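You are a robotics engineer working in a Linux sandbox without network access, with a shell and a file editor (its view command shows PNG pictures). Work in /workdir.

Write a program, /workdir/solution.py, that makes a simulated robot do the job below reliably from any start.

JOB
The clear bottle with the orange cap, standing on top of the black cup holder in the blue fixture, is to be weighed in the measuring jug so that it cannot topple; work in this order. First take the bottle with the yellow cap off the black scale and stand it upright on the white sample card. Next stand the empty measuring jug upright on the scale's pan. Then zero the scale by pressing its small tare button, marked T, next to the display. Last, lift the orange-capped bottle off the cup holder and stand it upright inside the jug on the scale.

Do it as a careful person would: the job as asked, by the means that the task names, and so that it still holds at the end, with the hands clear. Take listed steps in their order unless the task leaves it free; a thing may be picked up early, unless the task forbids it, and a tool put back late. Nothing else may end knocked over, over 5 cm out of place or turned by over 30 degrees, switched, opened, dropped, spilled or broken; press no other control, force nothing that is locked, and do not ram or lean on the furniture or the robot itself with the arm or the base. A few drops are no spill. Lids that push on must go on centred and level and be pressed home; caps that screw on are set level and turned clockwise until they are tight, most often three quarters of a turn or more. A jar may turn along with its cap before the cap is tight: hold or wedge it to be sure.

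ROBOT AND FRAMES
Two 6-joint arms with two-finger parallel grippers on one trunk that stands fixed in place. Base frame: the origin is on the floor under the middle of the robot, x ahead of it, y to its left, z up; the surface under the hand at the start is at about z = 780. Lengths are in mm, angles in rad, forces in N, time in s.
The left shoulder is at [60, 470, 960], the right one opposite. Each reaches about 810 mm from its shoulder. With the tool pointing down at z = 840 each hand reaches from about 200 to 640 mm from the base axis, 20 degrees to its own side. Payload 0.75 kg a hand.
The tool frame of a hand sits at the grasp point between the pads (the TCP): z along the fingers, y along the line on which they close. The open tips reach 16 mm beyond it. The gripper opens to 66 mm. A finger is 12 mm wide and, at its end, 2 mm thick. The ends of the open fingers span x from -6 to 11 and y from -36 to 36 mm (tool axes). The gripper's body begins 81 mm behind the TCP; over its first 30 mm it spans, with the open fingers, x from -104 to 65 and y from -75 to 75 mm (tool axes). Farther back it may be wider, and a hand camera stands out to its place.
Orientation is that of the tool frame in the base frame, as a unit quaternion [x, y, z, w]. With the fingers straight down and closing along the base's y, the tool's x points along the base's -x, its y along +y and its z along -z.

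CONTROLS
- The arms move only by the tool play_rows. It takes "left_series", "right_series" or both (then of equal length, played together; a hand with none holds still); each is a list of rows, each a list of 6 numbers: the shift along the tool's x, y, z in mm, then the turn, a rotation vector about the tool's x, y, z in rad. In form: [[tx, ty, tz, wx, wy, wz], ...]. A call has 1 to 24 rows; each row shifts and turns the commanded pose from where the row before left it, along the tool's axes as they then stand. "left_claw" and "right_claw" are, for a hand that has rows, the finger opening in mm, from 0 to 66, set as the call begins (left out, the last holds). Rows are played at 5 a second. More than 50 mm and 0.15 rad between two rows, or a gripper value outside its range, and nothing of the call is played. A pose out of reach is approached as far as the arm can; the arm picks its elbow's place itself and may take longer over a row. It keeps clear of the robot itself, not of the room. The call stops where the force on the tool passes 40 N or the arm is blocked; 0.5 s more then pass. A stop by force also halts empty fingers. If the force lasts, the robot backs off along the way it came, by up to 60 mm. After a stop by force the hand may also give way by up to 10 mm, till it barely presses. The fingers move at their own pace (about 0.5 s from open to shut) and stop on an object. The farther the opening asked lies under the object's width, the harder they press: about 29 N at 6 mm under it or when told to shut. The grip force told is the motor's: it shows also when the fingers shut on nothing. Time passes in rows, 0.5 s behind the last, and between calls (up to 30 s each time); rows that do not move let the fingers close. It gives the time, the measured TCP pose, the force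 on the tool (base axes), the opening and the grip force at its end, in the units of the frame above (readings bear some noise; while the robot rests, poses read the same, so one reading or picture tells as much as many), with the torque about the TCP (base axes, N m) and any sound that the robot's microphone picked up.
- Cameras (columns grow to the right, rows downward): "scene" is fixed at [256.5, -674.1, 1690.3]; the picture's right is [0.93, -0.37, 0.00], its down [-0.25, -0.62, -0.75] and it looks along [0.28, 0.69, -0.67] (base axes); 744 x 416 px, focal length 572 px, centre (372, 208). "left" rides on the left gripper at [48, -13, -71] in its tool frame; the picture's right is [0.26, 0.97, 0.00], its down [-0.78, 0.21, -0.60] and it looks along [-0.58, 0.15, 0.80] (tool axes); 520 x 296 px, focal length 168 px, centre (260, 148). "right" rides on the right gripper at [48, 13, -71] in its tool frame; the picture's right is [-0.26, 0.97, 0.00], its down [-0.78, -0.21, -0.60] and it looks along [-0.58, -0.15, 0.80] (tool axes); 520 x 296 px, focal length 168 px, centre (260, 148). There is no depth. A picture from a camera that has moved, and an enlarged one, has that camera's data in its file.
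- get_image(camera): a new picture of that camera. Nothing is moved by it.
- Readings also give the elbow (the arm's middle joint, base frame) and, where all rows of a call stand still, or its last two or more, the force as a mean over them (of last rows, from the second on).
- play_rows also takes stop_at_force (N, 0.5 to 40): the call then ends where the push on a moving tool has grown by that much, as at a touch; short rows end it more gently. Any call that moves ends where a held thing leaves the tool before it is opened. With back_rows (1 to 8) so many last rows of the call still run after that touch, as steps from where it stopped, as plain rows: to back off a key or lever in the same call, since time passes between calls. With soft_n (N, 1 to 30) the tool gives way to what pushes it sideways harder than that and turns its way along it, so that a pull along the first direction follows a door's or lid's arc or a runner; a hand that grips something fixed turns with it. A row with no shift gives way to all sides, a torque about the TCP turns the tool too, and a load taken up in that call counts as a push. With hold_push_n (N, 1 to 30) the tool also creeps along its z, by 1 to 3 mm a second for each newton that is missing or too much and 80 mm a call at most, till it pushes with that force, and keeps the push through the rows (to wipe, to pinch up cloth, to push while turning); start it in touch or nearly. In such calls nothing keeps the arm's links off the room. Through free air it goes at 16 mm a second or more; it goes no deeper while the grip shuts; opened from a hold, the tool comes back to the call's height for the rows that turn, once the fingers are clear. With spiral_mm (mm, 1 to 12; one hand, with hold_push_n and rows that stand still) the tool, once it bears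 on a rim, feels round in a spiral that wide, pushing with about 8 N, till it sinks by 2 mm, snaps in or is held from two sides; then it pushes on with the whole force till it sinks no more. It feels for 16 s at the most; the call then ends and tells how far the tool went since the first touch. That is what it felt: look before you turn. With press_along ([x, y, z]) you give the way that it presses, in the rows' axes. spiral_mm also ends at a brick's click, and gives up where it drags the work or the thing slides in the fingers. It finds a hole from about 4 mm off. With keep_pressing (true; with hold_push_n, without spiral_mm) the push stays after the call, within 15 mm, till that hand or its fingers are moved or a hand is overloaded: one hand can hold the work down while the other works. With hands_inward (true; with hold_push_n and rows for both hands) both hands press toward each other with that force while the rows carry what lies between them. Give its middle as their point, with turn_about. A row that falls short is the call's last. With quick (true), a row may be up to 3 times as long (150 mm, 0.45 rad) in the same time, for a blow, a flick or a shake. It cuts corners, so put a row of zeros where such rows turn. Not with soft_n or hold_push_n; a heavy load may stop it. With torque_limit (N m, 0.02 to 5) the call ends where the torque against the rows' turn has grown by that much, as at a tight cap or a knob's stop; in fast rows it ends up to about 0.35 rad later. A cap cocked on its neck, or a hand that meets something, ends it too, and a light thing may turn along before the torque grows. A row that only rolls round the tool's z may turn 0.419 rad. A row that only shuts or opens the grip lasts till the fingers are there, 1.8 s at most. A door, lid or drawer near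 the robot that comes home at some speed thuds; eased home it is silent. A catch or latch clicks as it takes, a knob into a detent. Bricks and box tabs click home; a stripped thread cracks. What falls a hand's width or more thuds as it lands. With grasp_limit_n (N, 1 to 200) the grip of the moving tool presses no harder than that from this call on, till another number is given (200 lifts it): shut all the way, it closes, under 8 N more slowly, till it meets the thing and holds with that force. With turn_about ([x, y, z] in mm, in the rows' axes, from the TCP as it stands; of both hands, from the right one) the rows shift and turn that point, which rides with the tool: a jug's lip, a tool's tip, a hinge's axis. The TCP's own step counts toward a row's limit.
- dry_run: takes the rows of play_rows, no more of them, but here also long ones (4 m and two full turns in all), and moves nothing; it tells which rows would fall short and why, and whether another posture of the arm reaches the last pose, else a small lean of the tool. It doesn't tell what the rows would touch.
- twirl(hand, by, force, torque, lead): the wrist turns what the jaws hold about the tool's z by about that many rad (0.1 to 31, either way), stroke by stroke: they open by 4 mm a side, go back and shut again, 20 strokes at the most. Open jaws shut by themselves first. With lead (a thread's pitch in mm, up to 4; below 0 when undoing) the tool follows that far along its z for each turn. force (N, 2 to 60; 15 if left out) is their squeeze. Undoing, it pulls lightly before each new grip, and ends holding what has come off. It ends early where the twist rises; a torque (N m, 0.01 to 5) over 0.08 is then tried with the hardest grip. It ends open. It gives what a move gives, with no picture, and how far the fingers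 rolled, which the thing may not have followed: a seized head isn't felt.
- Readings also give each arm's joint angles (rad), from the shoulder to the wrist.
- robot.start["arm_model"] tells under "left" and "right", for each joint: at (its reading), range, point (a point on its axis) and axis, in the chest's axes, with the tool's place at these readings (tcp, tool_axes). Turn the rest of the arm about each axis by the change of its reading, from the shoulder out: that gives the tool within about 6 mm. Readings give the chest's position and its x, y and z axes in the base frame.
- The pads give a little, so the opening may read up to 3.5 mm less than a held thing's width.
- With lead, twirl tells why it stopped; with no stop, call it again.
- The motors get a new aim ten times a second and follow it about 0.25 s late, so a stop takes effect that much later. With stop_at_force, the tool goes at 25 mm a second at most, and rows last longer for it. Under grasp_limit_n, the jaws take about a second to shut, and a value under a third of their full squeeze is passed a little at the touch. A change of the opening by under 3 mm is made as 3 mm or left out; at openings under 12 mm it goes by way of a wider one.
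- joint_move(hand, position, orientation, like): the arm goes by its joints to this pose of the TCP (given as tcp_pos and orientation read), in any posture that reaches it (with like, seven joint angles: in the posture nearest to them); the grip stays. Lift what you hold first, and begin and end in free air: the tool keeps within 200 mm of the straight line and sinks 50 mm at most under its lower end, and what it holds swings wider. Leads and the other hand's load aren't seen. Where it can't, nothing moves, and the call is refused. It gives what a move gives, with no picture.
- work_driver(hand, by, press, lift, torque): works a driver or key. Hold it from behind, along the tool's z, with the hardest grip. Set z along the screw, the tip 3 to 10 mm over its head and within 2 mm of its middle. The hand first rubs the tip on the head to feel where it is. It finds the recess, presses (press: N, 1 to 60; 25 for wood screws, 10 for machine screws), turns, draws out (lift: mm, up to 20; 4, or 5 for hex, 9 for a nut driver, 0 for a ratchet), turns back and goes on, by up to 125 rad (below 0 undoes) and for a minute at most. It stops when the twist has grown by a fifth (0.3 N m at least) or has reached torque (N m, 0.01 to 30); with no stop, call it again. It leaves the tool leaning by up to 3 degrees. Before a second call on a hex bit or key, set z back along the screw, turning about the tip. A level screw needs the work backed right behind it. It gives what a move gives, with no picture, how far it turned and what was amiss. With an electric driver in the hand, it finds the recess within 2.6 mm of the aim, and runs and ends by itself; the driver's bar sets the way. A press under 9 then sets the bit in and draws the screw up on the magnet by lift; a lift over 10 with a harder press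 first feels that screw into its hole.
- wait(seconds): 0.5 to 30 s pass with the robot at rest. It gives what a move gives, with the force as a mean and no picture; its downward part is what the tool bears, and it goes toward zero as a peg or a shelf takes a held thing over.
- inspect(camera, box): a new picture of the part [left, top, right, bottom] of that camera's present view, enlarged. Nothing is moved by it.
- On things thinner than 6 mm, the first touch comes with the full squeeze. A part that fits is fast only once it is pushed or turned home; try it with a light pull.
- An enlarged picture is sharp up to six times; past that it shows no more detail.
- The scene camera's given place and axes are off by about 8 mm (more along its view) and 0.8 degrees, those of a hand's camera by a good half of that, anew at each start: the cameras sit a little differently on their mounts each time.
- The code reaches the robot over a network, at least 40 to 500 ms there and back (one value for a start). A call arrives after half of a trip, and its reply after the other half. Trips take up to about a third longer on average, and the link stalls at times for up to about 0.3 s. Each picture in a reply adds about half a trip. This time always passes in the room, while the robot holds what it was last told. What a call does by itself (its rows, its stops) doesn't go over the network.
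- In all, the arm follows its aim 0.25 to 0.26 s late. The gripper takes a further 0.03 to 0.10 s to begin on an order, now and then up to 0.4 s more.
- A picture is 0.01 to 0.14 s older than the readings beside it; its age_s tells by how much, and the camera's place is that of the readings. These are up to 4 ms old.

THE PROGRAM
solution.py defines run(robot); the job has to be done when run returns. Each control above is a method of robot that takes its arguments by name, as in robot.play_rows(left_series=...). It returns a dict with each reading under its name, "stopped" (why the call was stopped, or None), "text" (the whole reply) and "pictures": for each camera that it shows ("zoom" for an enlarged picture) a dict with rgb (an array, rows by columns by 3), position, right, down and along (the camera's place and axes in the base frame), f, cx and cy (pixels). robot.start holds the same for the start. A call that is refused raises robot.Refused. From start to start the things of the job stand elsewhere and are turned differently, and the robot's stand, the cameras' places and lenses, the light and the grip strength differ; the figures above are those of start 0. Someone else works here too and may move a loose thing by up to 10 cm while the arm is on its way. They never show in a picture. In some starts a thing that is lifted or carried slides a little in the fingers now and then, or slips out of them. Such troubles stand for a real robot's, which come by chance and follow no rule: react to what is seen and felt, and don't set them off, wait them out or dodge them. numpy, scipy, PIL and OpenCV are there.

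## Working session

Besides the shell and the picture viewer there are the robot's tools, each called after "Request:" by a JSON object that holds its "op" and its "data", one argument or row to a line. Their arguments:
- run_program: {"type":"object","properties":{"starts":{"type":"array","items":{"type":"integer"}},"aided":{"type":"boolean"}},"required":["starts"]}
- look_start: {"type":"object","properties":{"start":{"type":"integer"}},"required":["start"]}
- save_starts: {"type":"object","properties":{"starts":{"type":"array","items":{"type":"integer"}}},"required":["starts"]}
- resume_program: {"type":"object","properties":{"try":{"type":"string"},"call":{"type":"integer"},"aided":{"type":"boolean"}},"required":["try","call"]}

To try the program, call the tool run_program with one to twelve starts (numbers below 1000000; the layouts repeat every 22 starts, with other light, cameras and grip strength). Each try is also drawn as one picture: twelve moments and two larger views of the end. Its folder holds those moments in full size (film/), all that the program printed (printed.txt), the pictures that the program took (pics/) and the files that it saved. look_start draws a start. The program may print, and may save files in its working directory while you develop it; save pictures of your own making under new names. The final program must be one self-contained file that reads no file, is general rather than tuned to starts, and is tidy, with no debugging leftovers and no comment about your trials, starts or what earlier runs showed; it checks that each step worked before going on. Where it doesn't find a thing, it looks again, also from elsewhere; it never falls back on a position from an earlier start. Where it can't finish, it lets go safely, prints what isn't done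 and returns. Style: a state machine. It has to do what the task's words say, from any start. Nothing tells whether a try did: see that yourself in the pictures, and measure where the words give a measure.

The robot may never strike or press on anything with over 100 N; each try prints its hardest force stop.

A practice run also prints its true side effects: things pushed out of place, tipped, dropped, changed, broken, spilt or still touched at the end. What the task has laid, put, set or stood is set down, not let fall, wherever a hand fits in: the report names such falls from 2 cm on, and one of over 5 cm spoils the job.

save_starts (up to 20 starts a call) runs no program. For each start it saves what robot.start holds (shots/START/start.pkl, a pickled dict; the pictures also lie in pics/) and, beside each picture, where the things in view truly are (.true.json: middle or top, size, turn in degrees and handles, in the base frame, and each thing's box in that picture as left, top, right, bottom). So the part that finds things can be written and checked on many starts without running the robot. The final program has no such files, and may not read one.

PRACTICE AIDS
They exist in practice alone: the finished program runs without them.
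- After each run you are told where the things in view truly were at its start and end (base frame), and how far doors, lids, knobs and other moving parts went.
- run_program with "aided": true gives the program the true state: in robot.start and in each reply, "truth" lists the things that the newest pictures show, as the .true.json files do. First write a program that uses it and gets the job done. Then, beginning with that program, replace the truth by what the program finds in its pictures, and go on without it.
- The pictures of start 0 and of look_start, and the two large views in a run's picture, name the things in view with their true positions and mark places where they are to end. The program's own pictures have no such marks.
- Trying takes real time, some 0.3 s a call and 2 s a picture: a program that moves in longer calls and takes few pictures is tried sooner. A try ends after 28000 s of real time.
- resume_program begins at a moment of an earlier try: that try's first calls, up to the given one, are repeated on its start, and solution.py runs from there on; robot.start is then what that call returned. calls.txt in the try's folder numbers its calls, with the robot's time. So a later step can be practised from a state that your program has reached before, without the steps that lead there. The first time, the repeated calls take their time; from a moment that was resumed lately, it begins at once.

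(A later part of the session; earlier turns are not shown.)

View /workdir/runs/010_start0/film.png

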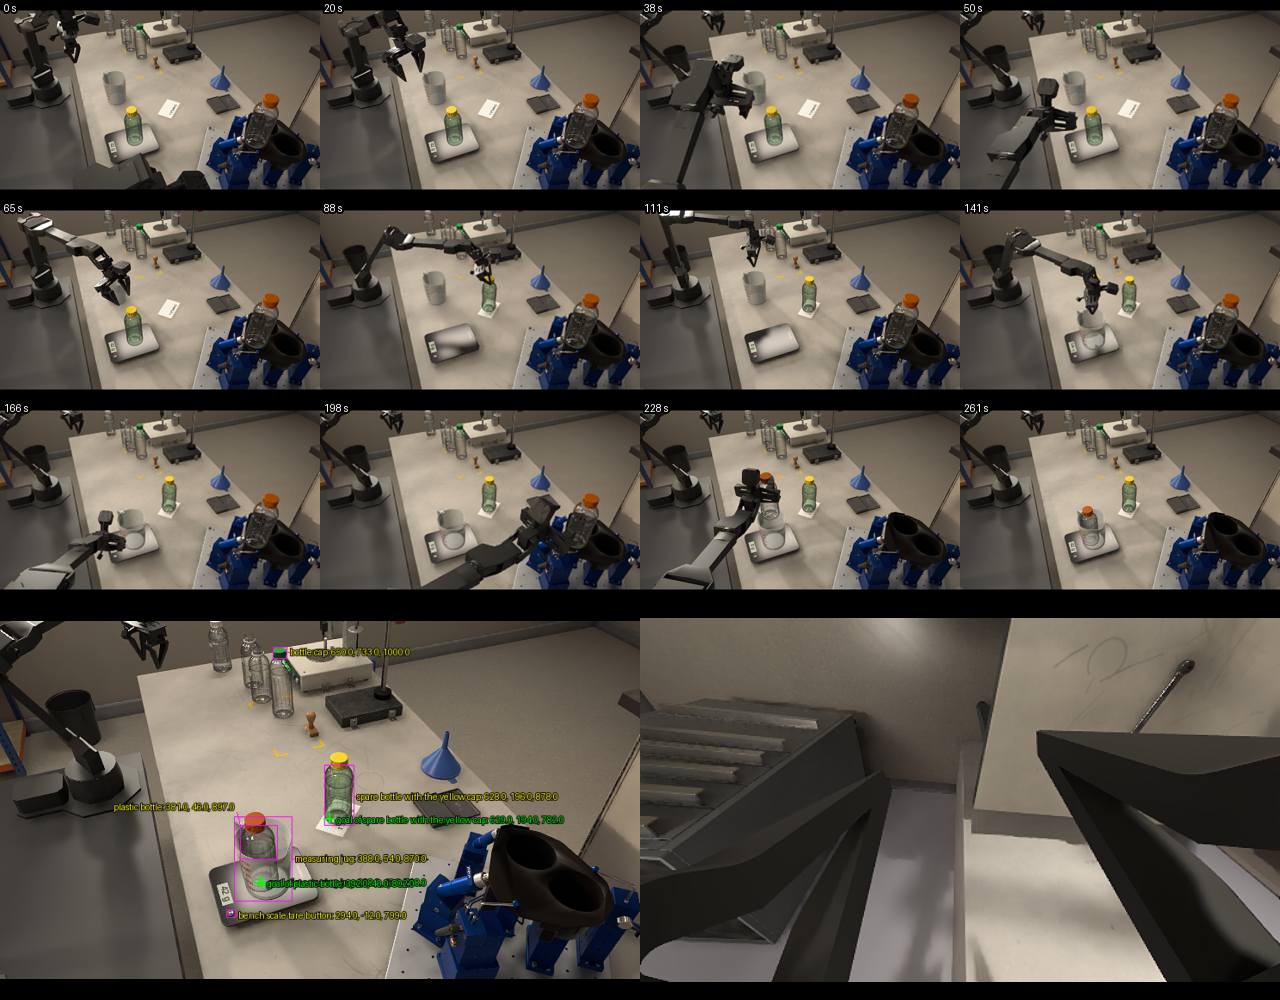

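```bash
cd /workdir && ls && ls src w runs && wc -l src/* && cat w/build.sh && cat w/hook.py
```

```text
pics
runs
shots
solution.py
src
start0
w
runs:
003_start23
004_start23
004_start3
005_start12
005_start19
005_start23
005_start3
005_start6
005_start9
006_start23
006_start3
007_start0
007_start13
007_start7
007_start8
010_start0

src:
00_head.py
10_vision.py
15_things.py
20_kinematics.py
30_world.py
40_arm.py
50_eyes.py
60_plan.py
70_job.py

w:
a.png
b.png
build.sh
camerr.py
cams.pkl
col.py
col2.py
crops.pkl
dev.py
fing.pkl
fing.py
fing2.py
fingfit.pkl
fiterr.py
fix.py
hook.py
lib0.py
m0.png
m1.png
m2.png
mont.py
plat.py
pnp.py
rect.py
shape.py
shape2.py
summ.py
t1.py
t2.py
t3.py
t3_0.pkl
t3_1.pkl
t3r.py
t3v.py
t4.py
t5.py
zcrops.pkl
   82 src/00_head.py
  178 src/10_vision.py
  120 src/15_things.py
   49 src/20_kinematics.py
  126 src/30_world.py
  127 src/40_arm.py
  188 src/50_eyes.py
  256 src/60_plan.py
  301 src/70_job.py
 1427 total
#!/bin/sh
cd /workdir; cat src/*.py > solution.py; [ "$1" = dev ] && cat w/hook.py >> solution.py; python3 -c "import ast;ast.parse(open('solution.py').read())" && wc -l solution.py


# DEV HOOK
import pickle as _pk, time as _time, traceback as _tb, builtins as _bi
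np.set_printoptions(precision=1, suppress=True, linewidth=220)
_S = dict(t=0, truth={}, n=0, pic=0)
def say(*a): open('log.txt', 'a').write(' '.join(str(x) for x in a) + '\n')
def print(*a): say('PRINT', *a); _bi.print(*a)
_N = {YELLOW: 'Y', ORANGE: 'O', JUG: 'J', CARD: 'C', SCALE: 'S'}
_TN = {'spare bottle with the yellow cap': 'Y', 'plastic bottle': 'O', 'measuring jug': 'J', 'test card': 'C', 'bench scale pan': 'S'}
class _Proxy:
    def __init__(s, r): s.r = r; s.start = r.start; s.Refused = r.Refused
    def __getattr__(s, n):
        def f(**k):
            _S['n'] += 1
            o = getattr(s.r, n)(**k)
            _S['t'] = o.get('time', _S['t'])
            if o.get('stopped') or any('out of reach' in x for x in o): say('  STOPPED', o['text'][:300].replace('\n', ' | '))
            for x in o:
                if 'sound' in x or 'hear' in x: say('  SOUND', _S['t'], x, o[x])
            for t in o.get('truth', []):
                if t['name'] in _TN:
                    k = _TN[t['name']]; v = np.r_[t.get('centre', t.get('top')), t.get('yaw', 0), t.get('tilt', 0), t.get('foot_top_z', [0])[0]]
                    if k not in _S['truth'] or abs(v - _S['truth'][k]).max() > 1.5:
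                        _S['truth'][k] = v; say('      truth', k, v.tolist(), {a: b for a, b in t.items() if a not in ('name', 'centre', 'top', 'yaw', 'tilt', 'foot_top_z', 'size', 'box', 'handles')} or '')
            return o
        return f
def _wrap(cls, name, after=None, before=None):
    old = getattr(cls, name)
    def new(s, *a, **k):
        if before: before(s, *a, **k)
        r = old(s, *a, **k)
        if after: after(s, r, *a, **k)
        return r
    setattr(cls, name, new)
def _st(s): return f'{s.tcp.round().tolist()} p{np.degrees(s.pitch):.0f} t{np.degrees(s.turn):.0f}'
for _n in ('survey', 'calibrate', 'clear_scale', 'place_jug', 'tare', 'place_bottle', 'review', 'recover', 'give_up'):
    _wrap(Job, _n, before=lambda s, n=_n: say(f'== {n} t={_S["t"]:.0f} call={_S["n"]} cpu={_time.process_time():.0f}'))
for _n in ('pick_up', 'carry', 'put_down', 'release'):
    _wrap(Job, _n, before=lambda s, *a, n=_n: say(f' - {n} t={_S["t"]:.0f} call={_S["n"]}'))
_wrap(Arm, 'glide', after=lambda s, r, st, *a, **k: say('   glide', s.side[0], _st(st), 'miss', s.miss(), 'w', s.width, 'c', _S['n']))
_wrap(Arm, 'jump', after=lambda s, r, st: say('   jump', s.side[0], _st(st), 'miss', s.miss()))
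_wrap(Arm, 'claw', after=lambda s, r, o: say('   claw', o, s.width, 'miss', s.miss()))
_wrap(Arm, 'relax', after=lambda s, r: say('   relax', _st(s.stance), 'miss', s.miss()))
_wrap(World, 'put', after=lambda s, r, k, p: say('    put', _N[k], p * [1, 1, 1, 57.3]))
def _best(s, r, view, fits):
    top = sorted(fits, key=lambda f: -f[1])[:1]
    if top: _S.setdefault('b', []).append(f'{_N[s]}{"h" if view.size[0] < 600 else "z" if view.f > 620 else "s"}{"+" if r is not None else "-"}{top[0][1]:.2f}/{s.shown(view, top[0][0]):.1f}')
_wrap(Kind, 'best', after=_best)
def _look(s, r, arm=None, kinds=None):
    w = s.world
    m = w.misfits(np.r_[w.errors / DOUBT, w.spots.ravel()])[:3 * len(w.sightings)].reshape(-1, 3)
    names = {v: _N[k] for k, v in w.spot_of.items()}
    say('  look', arm and arm.side, 'c', _S['n'], 'seen', ''.join(_N[k] for k in KINDS if k in r), ' '.join(_S.pop('b', [])))
    say('    new', ' '.join(f'{g.camera.name[0]}{names.get(g.spot, "?")}{x.round(1).tolist()}' for g, x in list(zip(w.sightings, m))[_S.get('ns', 0):]), 'rms', m.std(0).round(2).tolist())
    _S['ns'] = len(w.sightings)
    say('    at', ' '.join(f'{_N[k]}{(w[k] * [1, 1, 1, 57.3]).round().astype(int).tolist()}' for k in KINDS if k in w))
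    if arm: e = w.errors[ERRORS_OF[arm.side]]; say('    err', e[:3], np.degrees(e[3:]), 'mount', s.mount_shift.get(arm.side), round(s.mount_score[arm.side], 2))
    _pk.dump((w.errors, w.spots, w.heights, [(tuple(g.camera), *g[1:]) for g in w.sightings]), open('world.pkl', 'wb'))
_wrap(Eyes, 'look', after=_look)
def _take(s, r, arm=None, box=None):
    v = r[1]
    _pk.dump(dict(jpg=cv2.imencode('.png', v.rgb)[1], free=cv2.imencode('.png', v.free.astype('u1'))[1], f=v.f, centre=v.centre, place=v.place, axes=v.axes, things={_N[k]: s.world[k] for k in KINDS if k in s.world}, truth=dict(_S['truth'])), open(f'v{_S["n"]:03d}_{r[0].name}{"_z" if box else ""}.pkl', 'wb'))
_wrap(Eyes, 'take', after=_take)
_ink = reads_zero
def reads_zero(ink):
    cv2.imwrite(f'ink{_S["n"]:03d}.png', ink.astype('u1') * 255); r = _ink(ink); say('  zero?', r); return r
_run = run
def run(robot):
    try: _run(_Proxy(robot))
    except Exception: print(_tb.format_exc())
    say('end t', _S['t'], 'calls', _S['n'], 'cpu', _time.process_time())
```

```bash
cd /workdir && cat src/00_head.py src/10_vision.py src/15_things.py
```

```text
"""Weigh the orange-capped bottle in the measuring jug.

A state machine clears the scale, stands the jug on it, tares it and stands the bottle in the jug.
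Things are found by fitting their outlines to pictures. All sightings together are also used
to work out how far the cameras and the arms truly lie from their readings.
Lengths are in mm and angles in rad, in the base frame unless said otherwise.
"""
import copy
import itertools
from collections import Counter, namedtuple
from enum import Enum, auto

import cv2
import numpy as np
from scipy.ndimage import maximum_filter
from scipy.optimize import approx_fprime
from scipy.spatial.transform import Rotation

# The things. A bottle is placed by the middle of its cap, the jug by the middle of its rim
# (its yaw points to the handle), the scale by its display (its yaw points to the pan).
TABLE_Z = 780.0
CARD_Z = TABLE_Z + 2.0
PAN_Z = TABLE_Z + 18.0
HOLDER_Z = TABLE_Z + 236.0
BOTTLE_RADIUS = 36.5
CAP_RADIUS, CAP_HEIGHT, CAP_ABOVE_FOOT = 20.6, 21.0, 183.5
JUG_HEIGHT, JUG_RIM_RADIUS, JUG_FOOT_RADIUS, JUG_FLOOR = 145.2, 58.7, 50.2, 4.0
CARD_SIZE = (127.4, 76.4)
SCALE_SIZE, SCALE_MIDDLE, DISPLAY_SIZE = (218.5, 167.3), 86.5, (24.5, 60.5)
PAN_ON_SCALE = np.array([104.0, 0.0, 0.0])
BUTTON_ON_SCALE = np.array([0.0, -54.7, 2.5])
WORK_AREA = ((170.0, 860.0), (-620.0, 620.0))
CLEAR_AREA = ((280.0, 620.0), (-350.0, 390.0))

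UP = np.array([0.0, 0.0, 1.0])
deg = np.radians


class Setback(Exception):
    """A step did not work; the state machine decides what to do about it."""


def turn_x(angle):
    c, s = np.cos(angle), np.sin(angle)
    return np.array([[1, 0, 0], [0, c, -s], [0, s, c]])


def turn_y(angle):
    c, s = np.cos(angle), np.sin(angle)
    return np.array([[c, 0, s], [0, 1, 0], [-s, 0, c]])


def turn_z(angle):
    c, s = np.cos(angle), np.sin(angle)
    return np.array([[c, -s, 0], [s, c, 0], [0, 0, 1]])


def turn_by(vector):
    return Rotation.from_rotvec(vector).as_matrix()


def wrap(angle):
    return (angle + np.pi) % (2 * np.pi) - np.pi


def level(angle):
    return np.array([np.cos(angle), np.sin(angle), 0.0])


def bearing(vector):
    return np.arctan2(vector[1], vector[0])


def apart(a, b):
    """The distance between two points as seen from above."""
    return float(np.hypot(a[0] - b[0], a[1] - b[1]))


def unit(vector):
    return vector / np.linalg.norm(vector)


# ---------------------------------------------------------------------------------- pictures

class View:
    """A picture together with the place and axes (right, down, along) of its camera."""

    def __init__(self, picture, place, axes):
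        self.rgb = np.ascontiguousarray(picture["rgb"], np.uint8)
        self.size = np.array(self.rgb.shape[1::-1])
        self.f = picture["f"]
        self.centre = np.array([picture["cx"], picture["cy"]]) - 0.5
        self.place, self.axes = place, axes
        self.free = np.ones(self.rgb.shape[:2], np.float32)
        self._edges = {}

    def local(self, points):
        return (points - self.place) @ self.axes

    def project(self, points):
        local = self.local(points)
        return self.centre + self.f * local[..., :2] / np.maximum(local[..., 2:], 1.0)

    def pixels_per_mm(self, point):
        return self.f / max(self.local(point)[2], 30.0)

    def hide(self, corners):
        """Leave out the part of the picture that a body with these corners covers."""
        hull = cv2.convexHull(np.clip(self.project(corners), -5000, 5000).astype(np.int32))
        cv2.fillConvexPoly(self.free, hull, 0.0)
        cv2.polylines(self.free, [hull], True, 0.0, 7)
        self._edges = {}

    def sample(self, image, points):
        """The values of an image of this view where the points (rows, columns, 3) show."""
        pixels = np.clip(self.project(points), -10, 10000).astype(np.float32)
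        return cv2.remap(image, pixels, None, cv2.INTER_LINEAR)

    def shows(self, points):
        """The share of the points that lies in the picture and not behind the fingers."""
        return float(self.sample(self.free, np.reshape(points, (1, -1, 3))).mean())

    def median(self, image, points):
        """The usual value of an image at those of the points that show."""
        values = self.sample(image, points[None])[self.sample(self.free, points[None]) > 0.5]
        return float(np.median(values)) if len(values) else 0.0

    def tones(self, hues=None):
        """The picture on a log scale or, given a range of hues, how strongly it has those."""
        image = self.rgb.astype(np.float32)
        if hues is None:
            return np.log(image + 16)
        hue, saturation, value = cv2.split(cv2.cvtColor(image, cv2.COLOR_RGB2HSV))
        inside = np.clip(np.minimum(hue - hues[0], hues[1] - hue) / 3 + 0.5, 0, 1)
        return (inside * np.maximum((saturation - 0.33) * value - 3, 0) / 40)[..., None]

    def edges(self, hues, blur):
        """Edge directions as doubled-angle vectors whose length hardly depends on contrast."""
        blur = 0 if blur < 0.7 else min(round(2 * np.log2(blur)), 8) + 2
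        if (hues, 0) not in self._edges:
            image = cv2.GaussianBlur(self.tones(hues), (0, 0), 0.8)
            gx, gy = (np.atleast_3d(cv2.Sobel(image, -1, k, 1 - k)) for k in (1, 0))
            power = (gx * gx + gy * gy).sum(2)
            faint = 3 * np.median(power) + (0.003 if hues is None else 0.1)
            weight = self.free / (cv2.GaussianBlur(power, (0, 0), 2.0) + faint)
            field = np.dstack([(gx * gx - gy * gy).sum(2), 2 * (gx * gy).sum(2)])
            self._edges[hues, 0] = (field * weight[..., None]).astype(np.float32)
        if (hues, blur) not in self._edges:
            self._edges[hues, blur] = cv2.GaussianBlur(self._edges[hues, 0], (0, 0),
                                                       2 ** (blur / 2 - 1))
        return self._edges[hues, blur]


class Outline:
    """The edges of a thing as short strokes. Strokes that face the camera turn with the view."""

    def __init__(self, strokes, facing=(), hues=None, turning=True):
        self.strokes = np.concatenate([*strokes, *facing]).astype(np.float32)
        self.facing = np.arange(len(self.strokes)) >= sum(map(len, strokes))
        self.hues, self.turning = hues, turning and bool(strokes)
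        self.size = float(np.linalg.norm(self.strokes[..., :2], axis=-1).mean())

    def placed(self, poses, eye):
        """The strokes' ends for poses (x, y, z, yaw), as (pose, stroke, end, xyz)."""
        poses = np.asarray(poses, np.float32)
        towards = np.arctan2(eye[1] - poses[:, 1], eye[0] - poses[:, 0]).astype(np.float32)
        yaw = np.where(self.facing, towards[:, None], poses[:, 3:4])[..., None]
        c, s, (x, y, z) = np.cos(yaw), np.sin(yaw), np.moveaxis(self.strokes, -1, 0)
        turned = np.stack(np.broadcast_arrays(c * x - s * y, s * x + c * y, z), -1)
        return turned + poses[:, None, None, :3]

    def match(self, view, poses, blur=0):
        """How well the picture's edges follow the strokes, for each pose."""
        scores = []
        for first in range(0, len(poses), 2000):
            ends = view.project(self.placed(poses[first:first + 2000], view.place))
            middle = np.clip((ends[:, :, 0] + ends[:, :, 1]) / 2, -10, 10000).astype(np.float32)
            dx, dy = np.moveaxis(ends[:, :, 1] - ends[:, :, 0], -1, 0)
            seen = cv2.remap(view.edges(self.hues, blur), middle, None, cv2.INTER_LINEAR)
            along = seen[..., 0] * (dy * dy - dx * dx) - seen[..., 1] * 2 * dx * dy
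            scores.append((along / (dx * dx + dy * dy + 1e-9)).mean(1))
        return np.concatenate(scores)

    def refine(self, view, pose, step, loose=False):
        """Climb to the best pose nearby, at its height or (loose) also at another distance."""
        pose = np.array(pose, float)
        scale = view.pixels_per_mm(pose[:3])
        moves = np.eye(4)[:2]
        if loose:
            sight = pose[:3] - view.place
            across = unit(np.cross(sight, view.axes[:, 1]))
            moves = np.c_[[across, unit(np.cross(sight, across)), 0.7 * sight / self.size],
                          np.zeros(3)]
        if self.turning:
            moves = np.vstack([moves, [0, 0, 0, 1.2 / self.size]])
        pattern = np.array(list(itertools.product((0, -1, 1), repeat=len(moves)))) @ moves
        while step * scale > 0.1:
            for _ in range(4):
                best = self.match(view, pose + step * pattern, step * scale).argmax()
                pose = pose + step * pattern[best]
                if best == 0:
                    break
            step *= 0.6
        return pose, float(self.match(view, pose[None])[0])

    def search(self, view, area, z, yaws, step, count):
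        """The most promising poses on a grid over an area at height z."""
        xs, ys = (np.arange(low, high + step, step) for low, high in area)
        poses = np.stack(np.meshgrid(xs, ys, [z], yaws, indexing="ij"), -1).reshape(-1, 4)
        blur = 0.6 * step * view.pixels_per_mm(poses.mean(0)[:3])
        scores = self.match(view, poses, blur).reshape(len(xs), len(ys), -1)
        peaks = np.flatnonzero(scores == maximum_filter(scores, (5, 5, 3), mode="wrap"))
        return poses[peaks[np.argsort(-scores.ravel()[peaks])[:count]]]


def line(points, spacing):
    """Strokes along a chain of points."""
    points = np.asarray(points, float)
    run = np.r_[0, np.cumsum(np.linalg.norm(np.diff(points, axis=0), axis=1))]
    count = max(round(run[-1] / spacing), 1)
    at = (np.arange(count)[:, None] + [0.4, 0.6]) * run[-1] / count
    return np.stack([np.interp(at, run, points[:, k]) for k in range(3)], -1)


def arc(radius, z, start=0, end=360, centre=(0, 0)):
    angles = deg(np.linspace(start, end, 73))
    return np.c_[centre[0] + radius * np.cos(angles), centre[1] + radius * np.sin(angles),
                 np.full(len(angles), float(z))]


def rectangle(length, width, x=0.0, corner=0.0):
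    signs = ((1, 1), (-1, 1), (-1, -1), (1, -1))
    points = np.vstack([arc(corner, 0, 90 * k, 90 * k + 90,
                            (x + sx * (length / 2 - corner), sy * (width / 2 - corner)))
                        for k, (sx, sy) in enumerate(signs)])
    return np.vstack([points, points[:1]])


def jug_rim():
    from_spout = np.abs(np.linspace(-180, 180, 73))
    return arc(JUG_RIM_RADIUS + 12.4 * np.exp(-(from_spout / 19.5) ** 2), 0)


def jug_handle():
    arm = [[(62, y, -13.5), (86, y, -13.5), (93.5, y, -19.5)] for y in (-10.3, 10.3)]
    bar = [[(96.5 + x, y, -33), (93.8 + x, y, -108)]
           for x, y in ((0, -10.3), (0, 10.3), (-4.5, 0), (4.5, 0))]
    return [line(edge, 3) for edge in arm] + [line(edge, 12) for edge in bar]


def flanks(top_radius, top, foot_radius, foot, spacing):
    """The two sides and the near half of the foot of an upright round body."""
    sides = [[(1, s * top_radius, top), (1, s * foot_radius, foot)] for s in (-1, 1)]
    return [line(edge, spacing) for edge in sides + [arc(foot_radius, foot, -90, 90)]]


def cap_outline(hues, spacing):
    top = CAP_HEIGHT / 2
    return Outline([], [line(arc(CAP_RADIUS, top), spacing)]
                   + flanks(CAP_RADIUS, top, CAP_RADIUS, -top, spacing), hues)


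def in_frame(points, pose):
    """Points of a thing, given in its own frame, as they lie when it has this pose."""
    return np.asarray(points) @ turn_z(pose[3]).T + pose[:3]


def around(point, reach):
    return [(middle - reach, middle + reach) for middle in point[:2]]


class Kind:
    """How a thing is recognised: by a rough outline to search with, then by a fine one.

    Its pose lies `height` above what it stands on. Its patch is a rectangle that must be brighter,
    or more coloured, than its surroundings by `contrast`. From low down it can't be measured.
    """

    def __init__(self, name, height, rough, fine, step, yaws, score, patch, contrast, steepness):
        self.name, self.height, self.rough, self.fine, self.step = name, height, rough, fine, step
        self.yaws = np.arange(yaws) * 2 * np.pi / yaws
        self.score, self.patch, self.contrast, self.steepness = score, patch, contrast, steepness

    def shown(self, view, pose):
        """The share of the outline that the view shows, or zero if it is too small or flat."""
        sight = view.place - pose[:3]
        if (sight[2] < np.sin(self.steepness) * np.linalg.norm(sight) or view.local(pose[:3])[2] < 60
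                or self.fine.size * view.pixels_per_mm(pose[:3]) < 5):
            return 0.0
        return view.shows(self.fine.placed([pose], view.place))

    def accepts(self, view, pose, score):
        """Whether a fit is good enough to be the thing itself."""
        shown = self.shown(view, pose)
        if shown < 0.6 or score < self.score * shown:
            return False
        tones = view.tones(self.fine.hues).mean(2)
        inner, outer = (view.median(tones, in_frame(line(rectangle(*self.patch), 3)[:, 0] * k, pose))
                        for k in (0.8, 1.4))
        return inner - outer > self.contrast and (self.fine.hues is not None or inner > np.log(55))

    def fits(self, view, area, z, count):
        """The best fitting poses in an area at about this height, with their scores."""
        poses = self.rough.search(view, area, z, self.yaws if self.rough.turning else [0.0],
                                  self.step, count)
        poses = [self.rough.refine(view, pose, self.step / 2)[0] for pose in poses]
        if self.fine.turning and not self.rough.turning:
            poses = [turned for pose in poses
                     for turned in self.fine.search(view, around(pose, 3), z, self.yaws, 3, 2)]
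        fits = sorted((self.fine.refine(view, pose, 2) for pose in poses), key=lambda fit: -fit[1])
        return [self.fine.refine(view, pose, 2, loose=True) for pose, _ in fits[:4]]

    def best(self, view, fits):
        """The best of the fits that is good enough, or None."""
        fits = sorted(fits, key=lambda fit: -fit[1])
        return next((pose for pose, score in fits if self.accepts(view, pose, score)), None)


def bottle_kind(name, hues):
    return Kind(name, CAP_ABOVE_FOOT, cap_outline(hues, 8), cap_outline(hues, 2), step=6, yaws=1,
                score=0.8, patch=(36, 36), contrast=0.2, steepness=deg(-40))


JUG_FLANKS = (JUG_RIM_RADIUS, -6, JUG_FOOT_RADIUS, -JUG_HEIGHT)
SCALE_TOP = rectangle(*SCALE_SIZE, SCALE_MIDDLE, 20)
YELLOW = bottle_kind("the yellow-capped bottle", (37, 68))
ORANGE = bottle_kind("the orange-capped bottle", (12, 33))
CARD = Kind("the card", CARD_Z - TABLE_Z, Outline([line(rectangle(*CARD_SIZE), 16)]),
            Outline([line(rectangle(*CARD_SIZE), 4)]),
            step=10, yaws=40, score=1.3, patch=CARD_SIZE, contrast=0.04, steepness=deg(22))
JUG = Kind("the jug", JUG_HEIGHT,
           Outline([], [line(arc(JUG_RIM_RADIUS, 0), 12)] + flanks(*JUG_FLANKS, 14)),
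           Outline([line(jug_rim(), 3)] + jug_handle(), flanks(*JUG_FLANKS, 12)),
           step=8, yaws=72, score=0.82, patch=(70, 70), contrast=-1.0, steepness=deg(22))
SCALE = Kind("the scale", PAN_Z - TABLE_Z + 0.4,
             Outline([line(SCALE_TOP, 28), line(rectangle(*DISPLAY_SIZE), 12)]),
             Outline([line(SCALE_TOP, 10), line(rectangle(*DISPLAY_SIZE), 2.5),
                      line(arc(8.7, BUTTON_ON_SCALE[2], centre=BUTTON_ON_SCALE[:2]), 5)]),
             step=12, yaws=48, score=1.2, patch=DISPLAY_SIZE, contrast=0.2, steepness=deg(22))
DISPLAY = Outline([line(rectangle(*DISPLAY_SIZE), 2)])
KINDS = (SCALE, CARD, JUG, YELLOW, ORANGE)

# The open fingers as a hand's camera sees them, in the tool frame.
FINGER_EDGES = np.array([[(15.3, 51.1, -20), (8.2, 36.1, 14.8)],
                         [(8.2, 32.8, 14.8), (-2.3, 32.8, 14.8)],
                         [(-2.3, 33.4, 14.8), (-10.9, 35.2, -16)]])
FINGER_CORNERS = np.vstack([*FINGER_EDGES, (23.4, 68.3, -60), (-24.6, 38.1, -65)])
FINGERS = Outline([line(edge * (1, s, 1), 1.2) for s in (-1, 1) for edge in FINGER_EDGES],
                  turning=False)


def finger_offset(view):
    """How far the open fingers show from where they are, in a view set in the tool frame."""
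    sight = unit(-view.place)
    poses = np.vstack([FINGERS.search(view, around(d * sight, 11), d * sight[2], [0.0], 1.2, 1)
                       for d in range(-24, 25, 6)])
    poses = poses[np.argsort(-FINGERS.match(view, poses, 2))[:3]]
    pose, score = max((FINGERS.refine(view, pose, 0.8, loose=True) for pose in poses),
                      key=lambda fit: fit[1])
    return pose[:3], score


def display_ink(view, pose):
    """The dark marks on the scale's display, upright and at four pixels to the millimetre."""
    x, y = np.meshgrid(np.arange(11, -11, -0.25), np.arange(29, -29, -0.25), indexing="ij")
    shade = view.sample(view.rgb[..., 1], in_frame(np.dstack([x, y, 0 * x]), pose))
    return shade < np.mean(np.percentile(shade, (2, 80)))


def reads_zero(ink):
    """Whether the marks are just two: a ring and the unit behind it."""
    count, labels, boxes, _ = cv2.connectedComponentsWithStats(ink.astype(np.uint8))
    marks = sorted(tuple(box) for box in boxes[1:] if box[4] > 120)
    if len(marks) != 2:
        return False
    left, top, width, height, _ = marks[0]
    digit = ink[top:top + height, left:left + width]
    middle = digit[height // 3:2 * height // 3]
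    return bool(width < 0.9 * height and not middle[:, width // 2].any()
                and middle[:, :width // 2].any(1).all() and middle[:, width // 2:].any(1).all())
```

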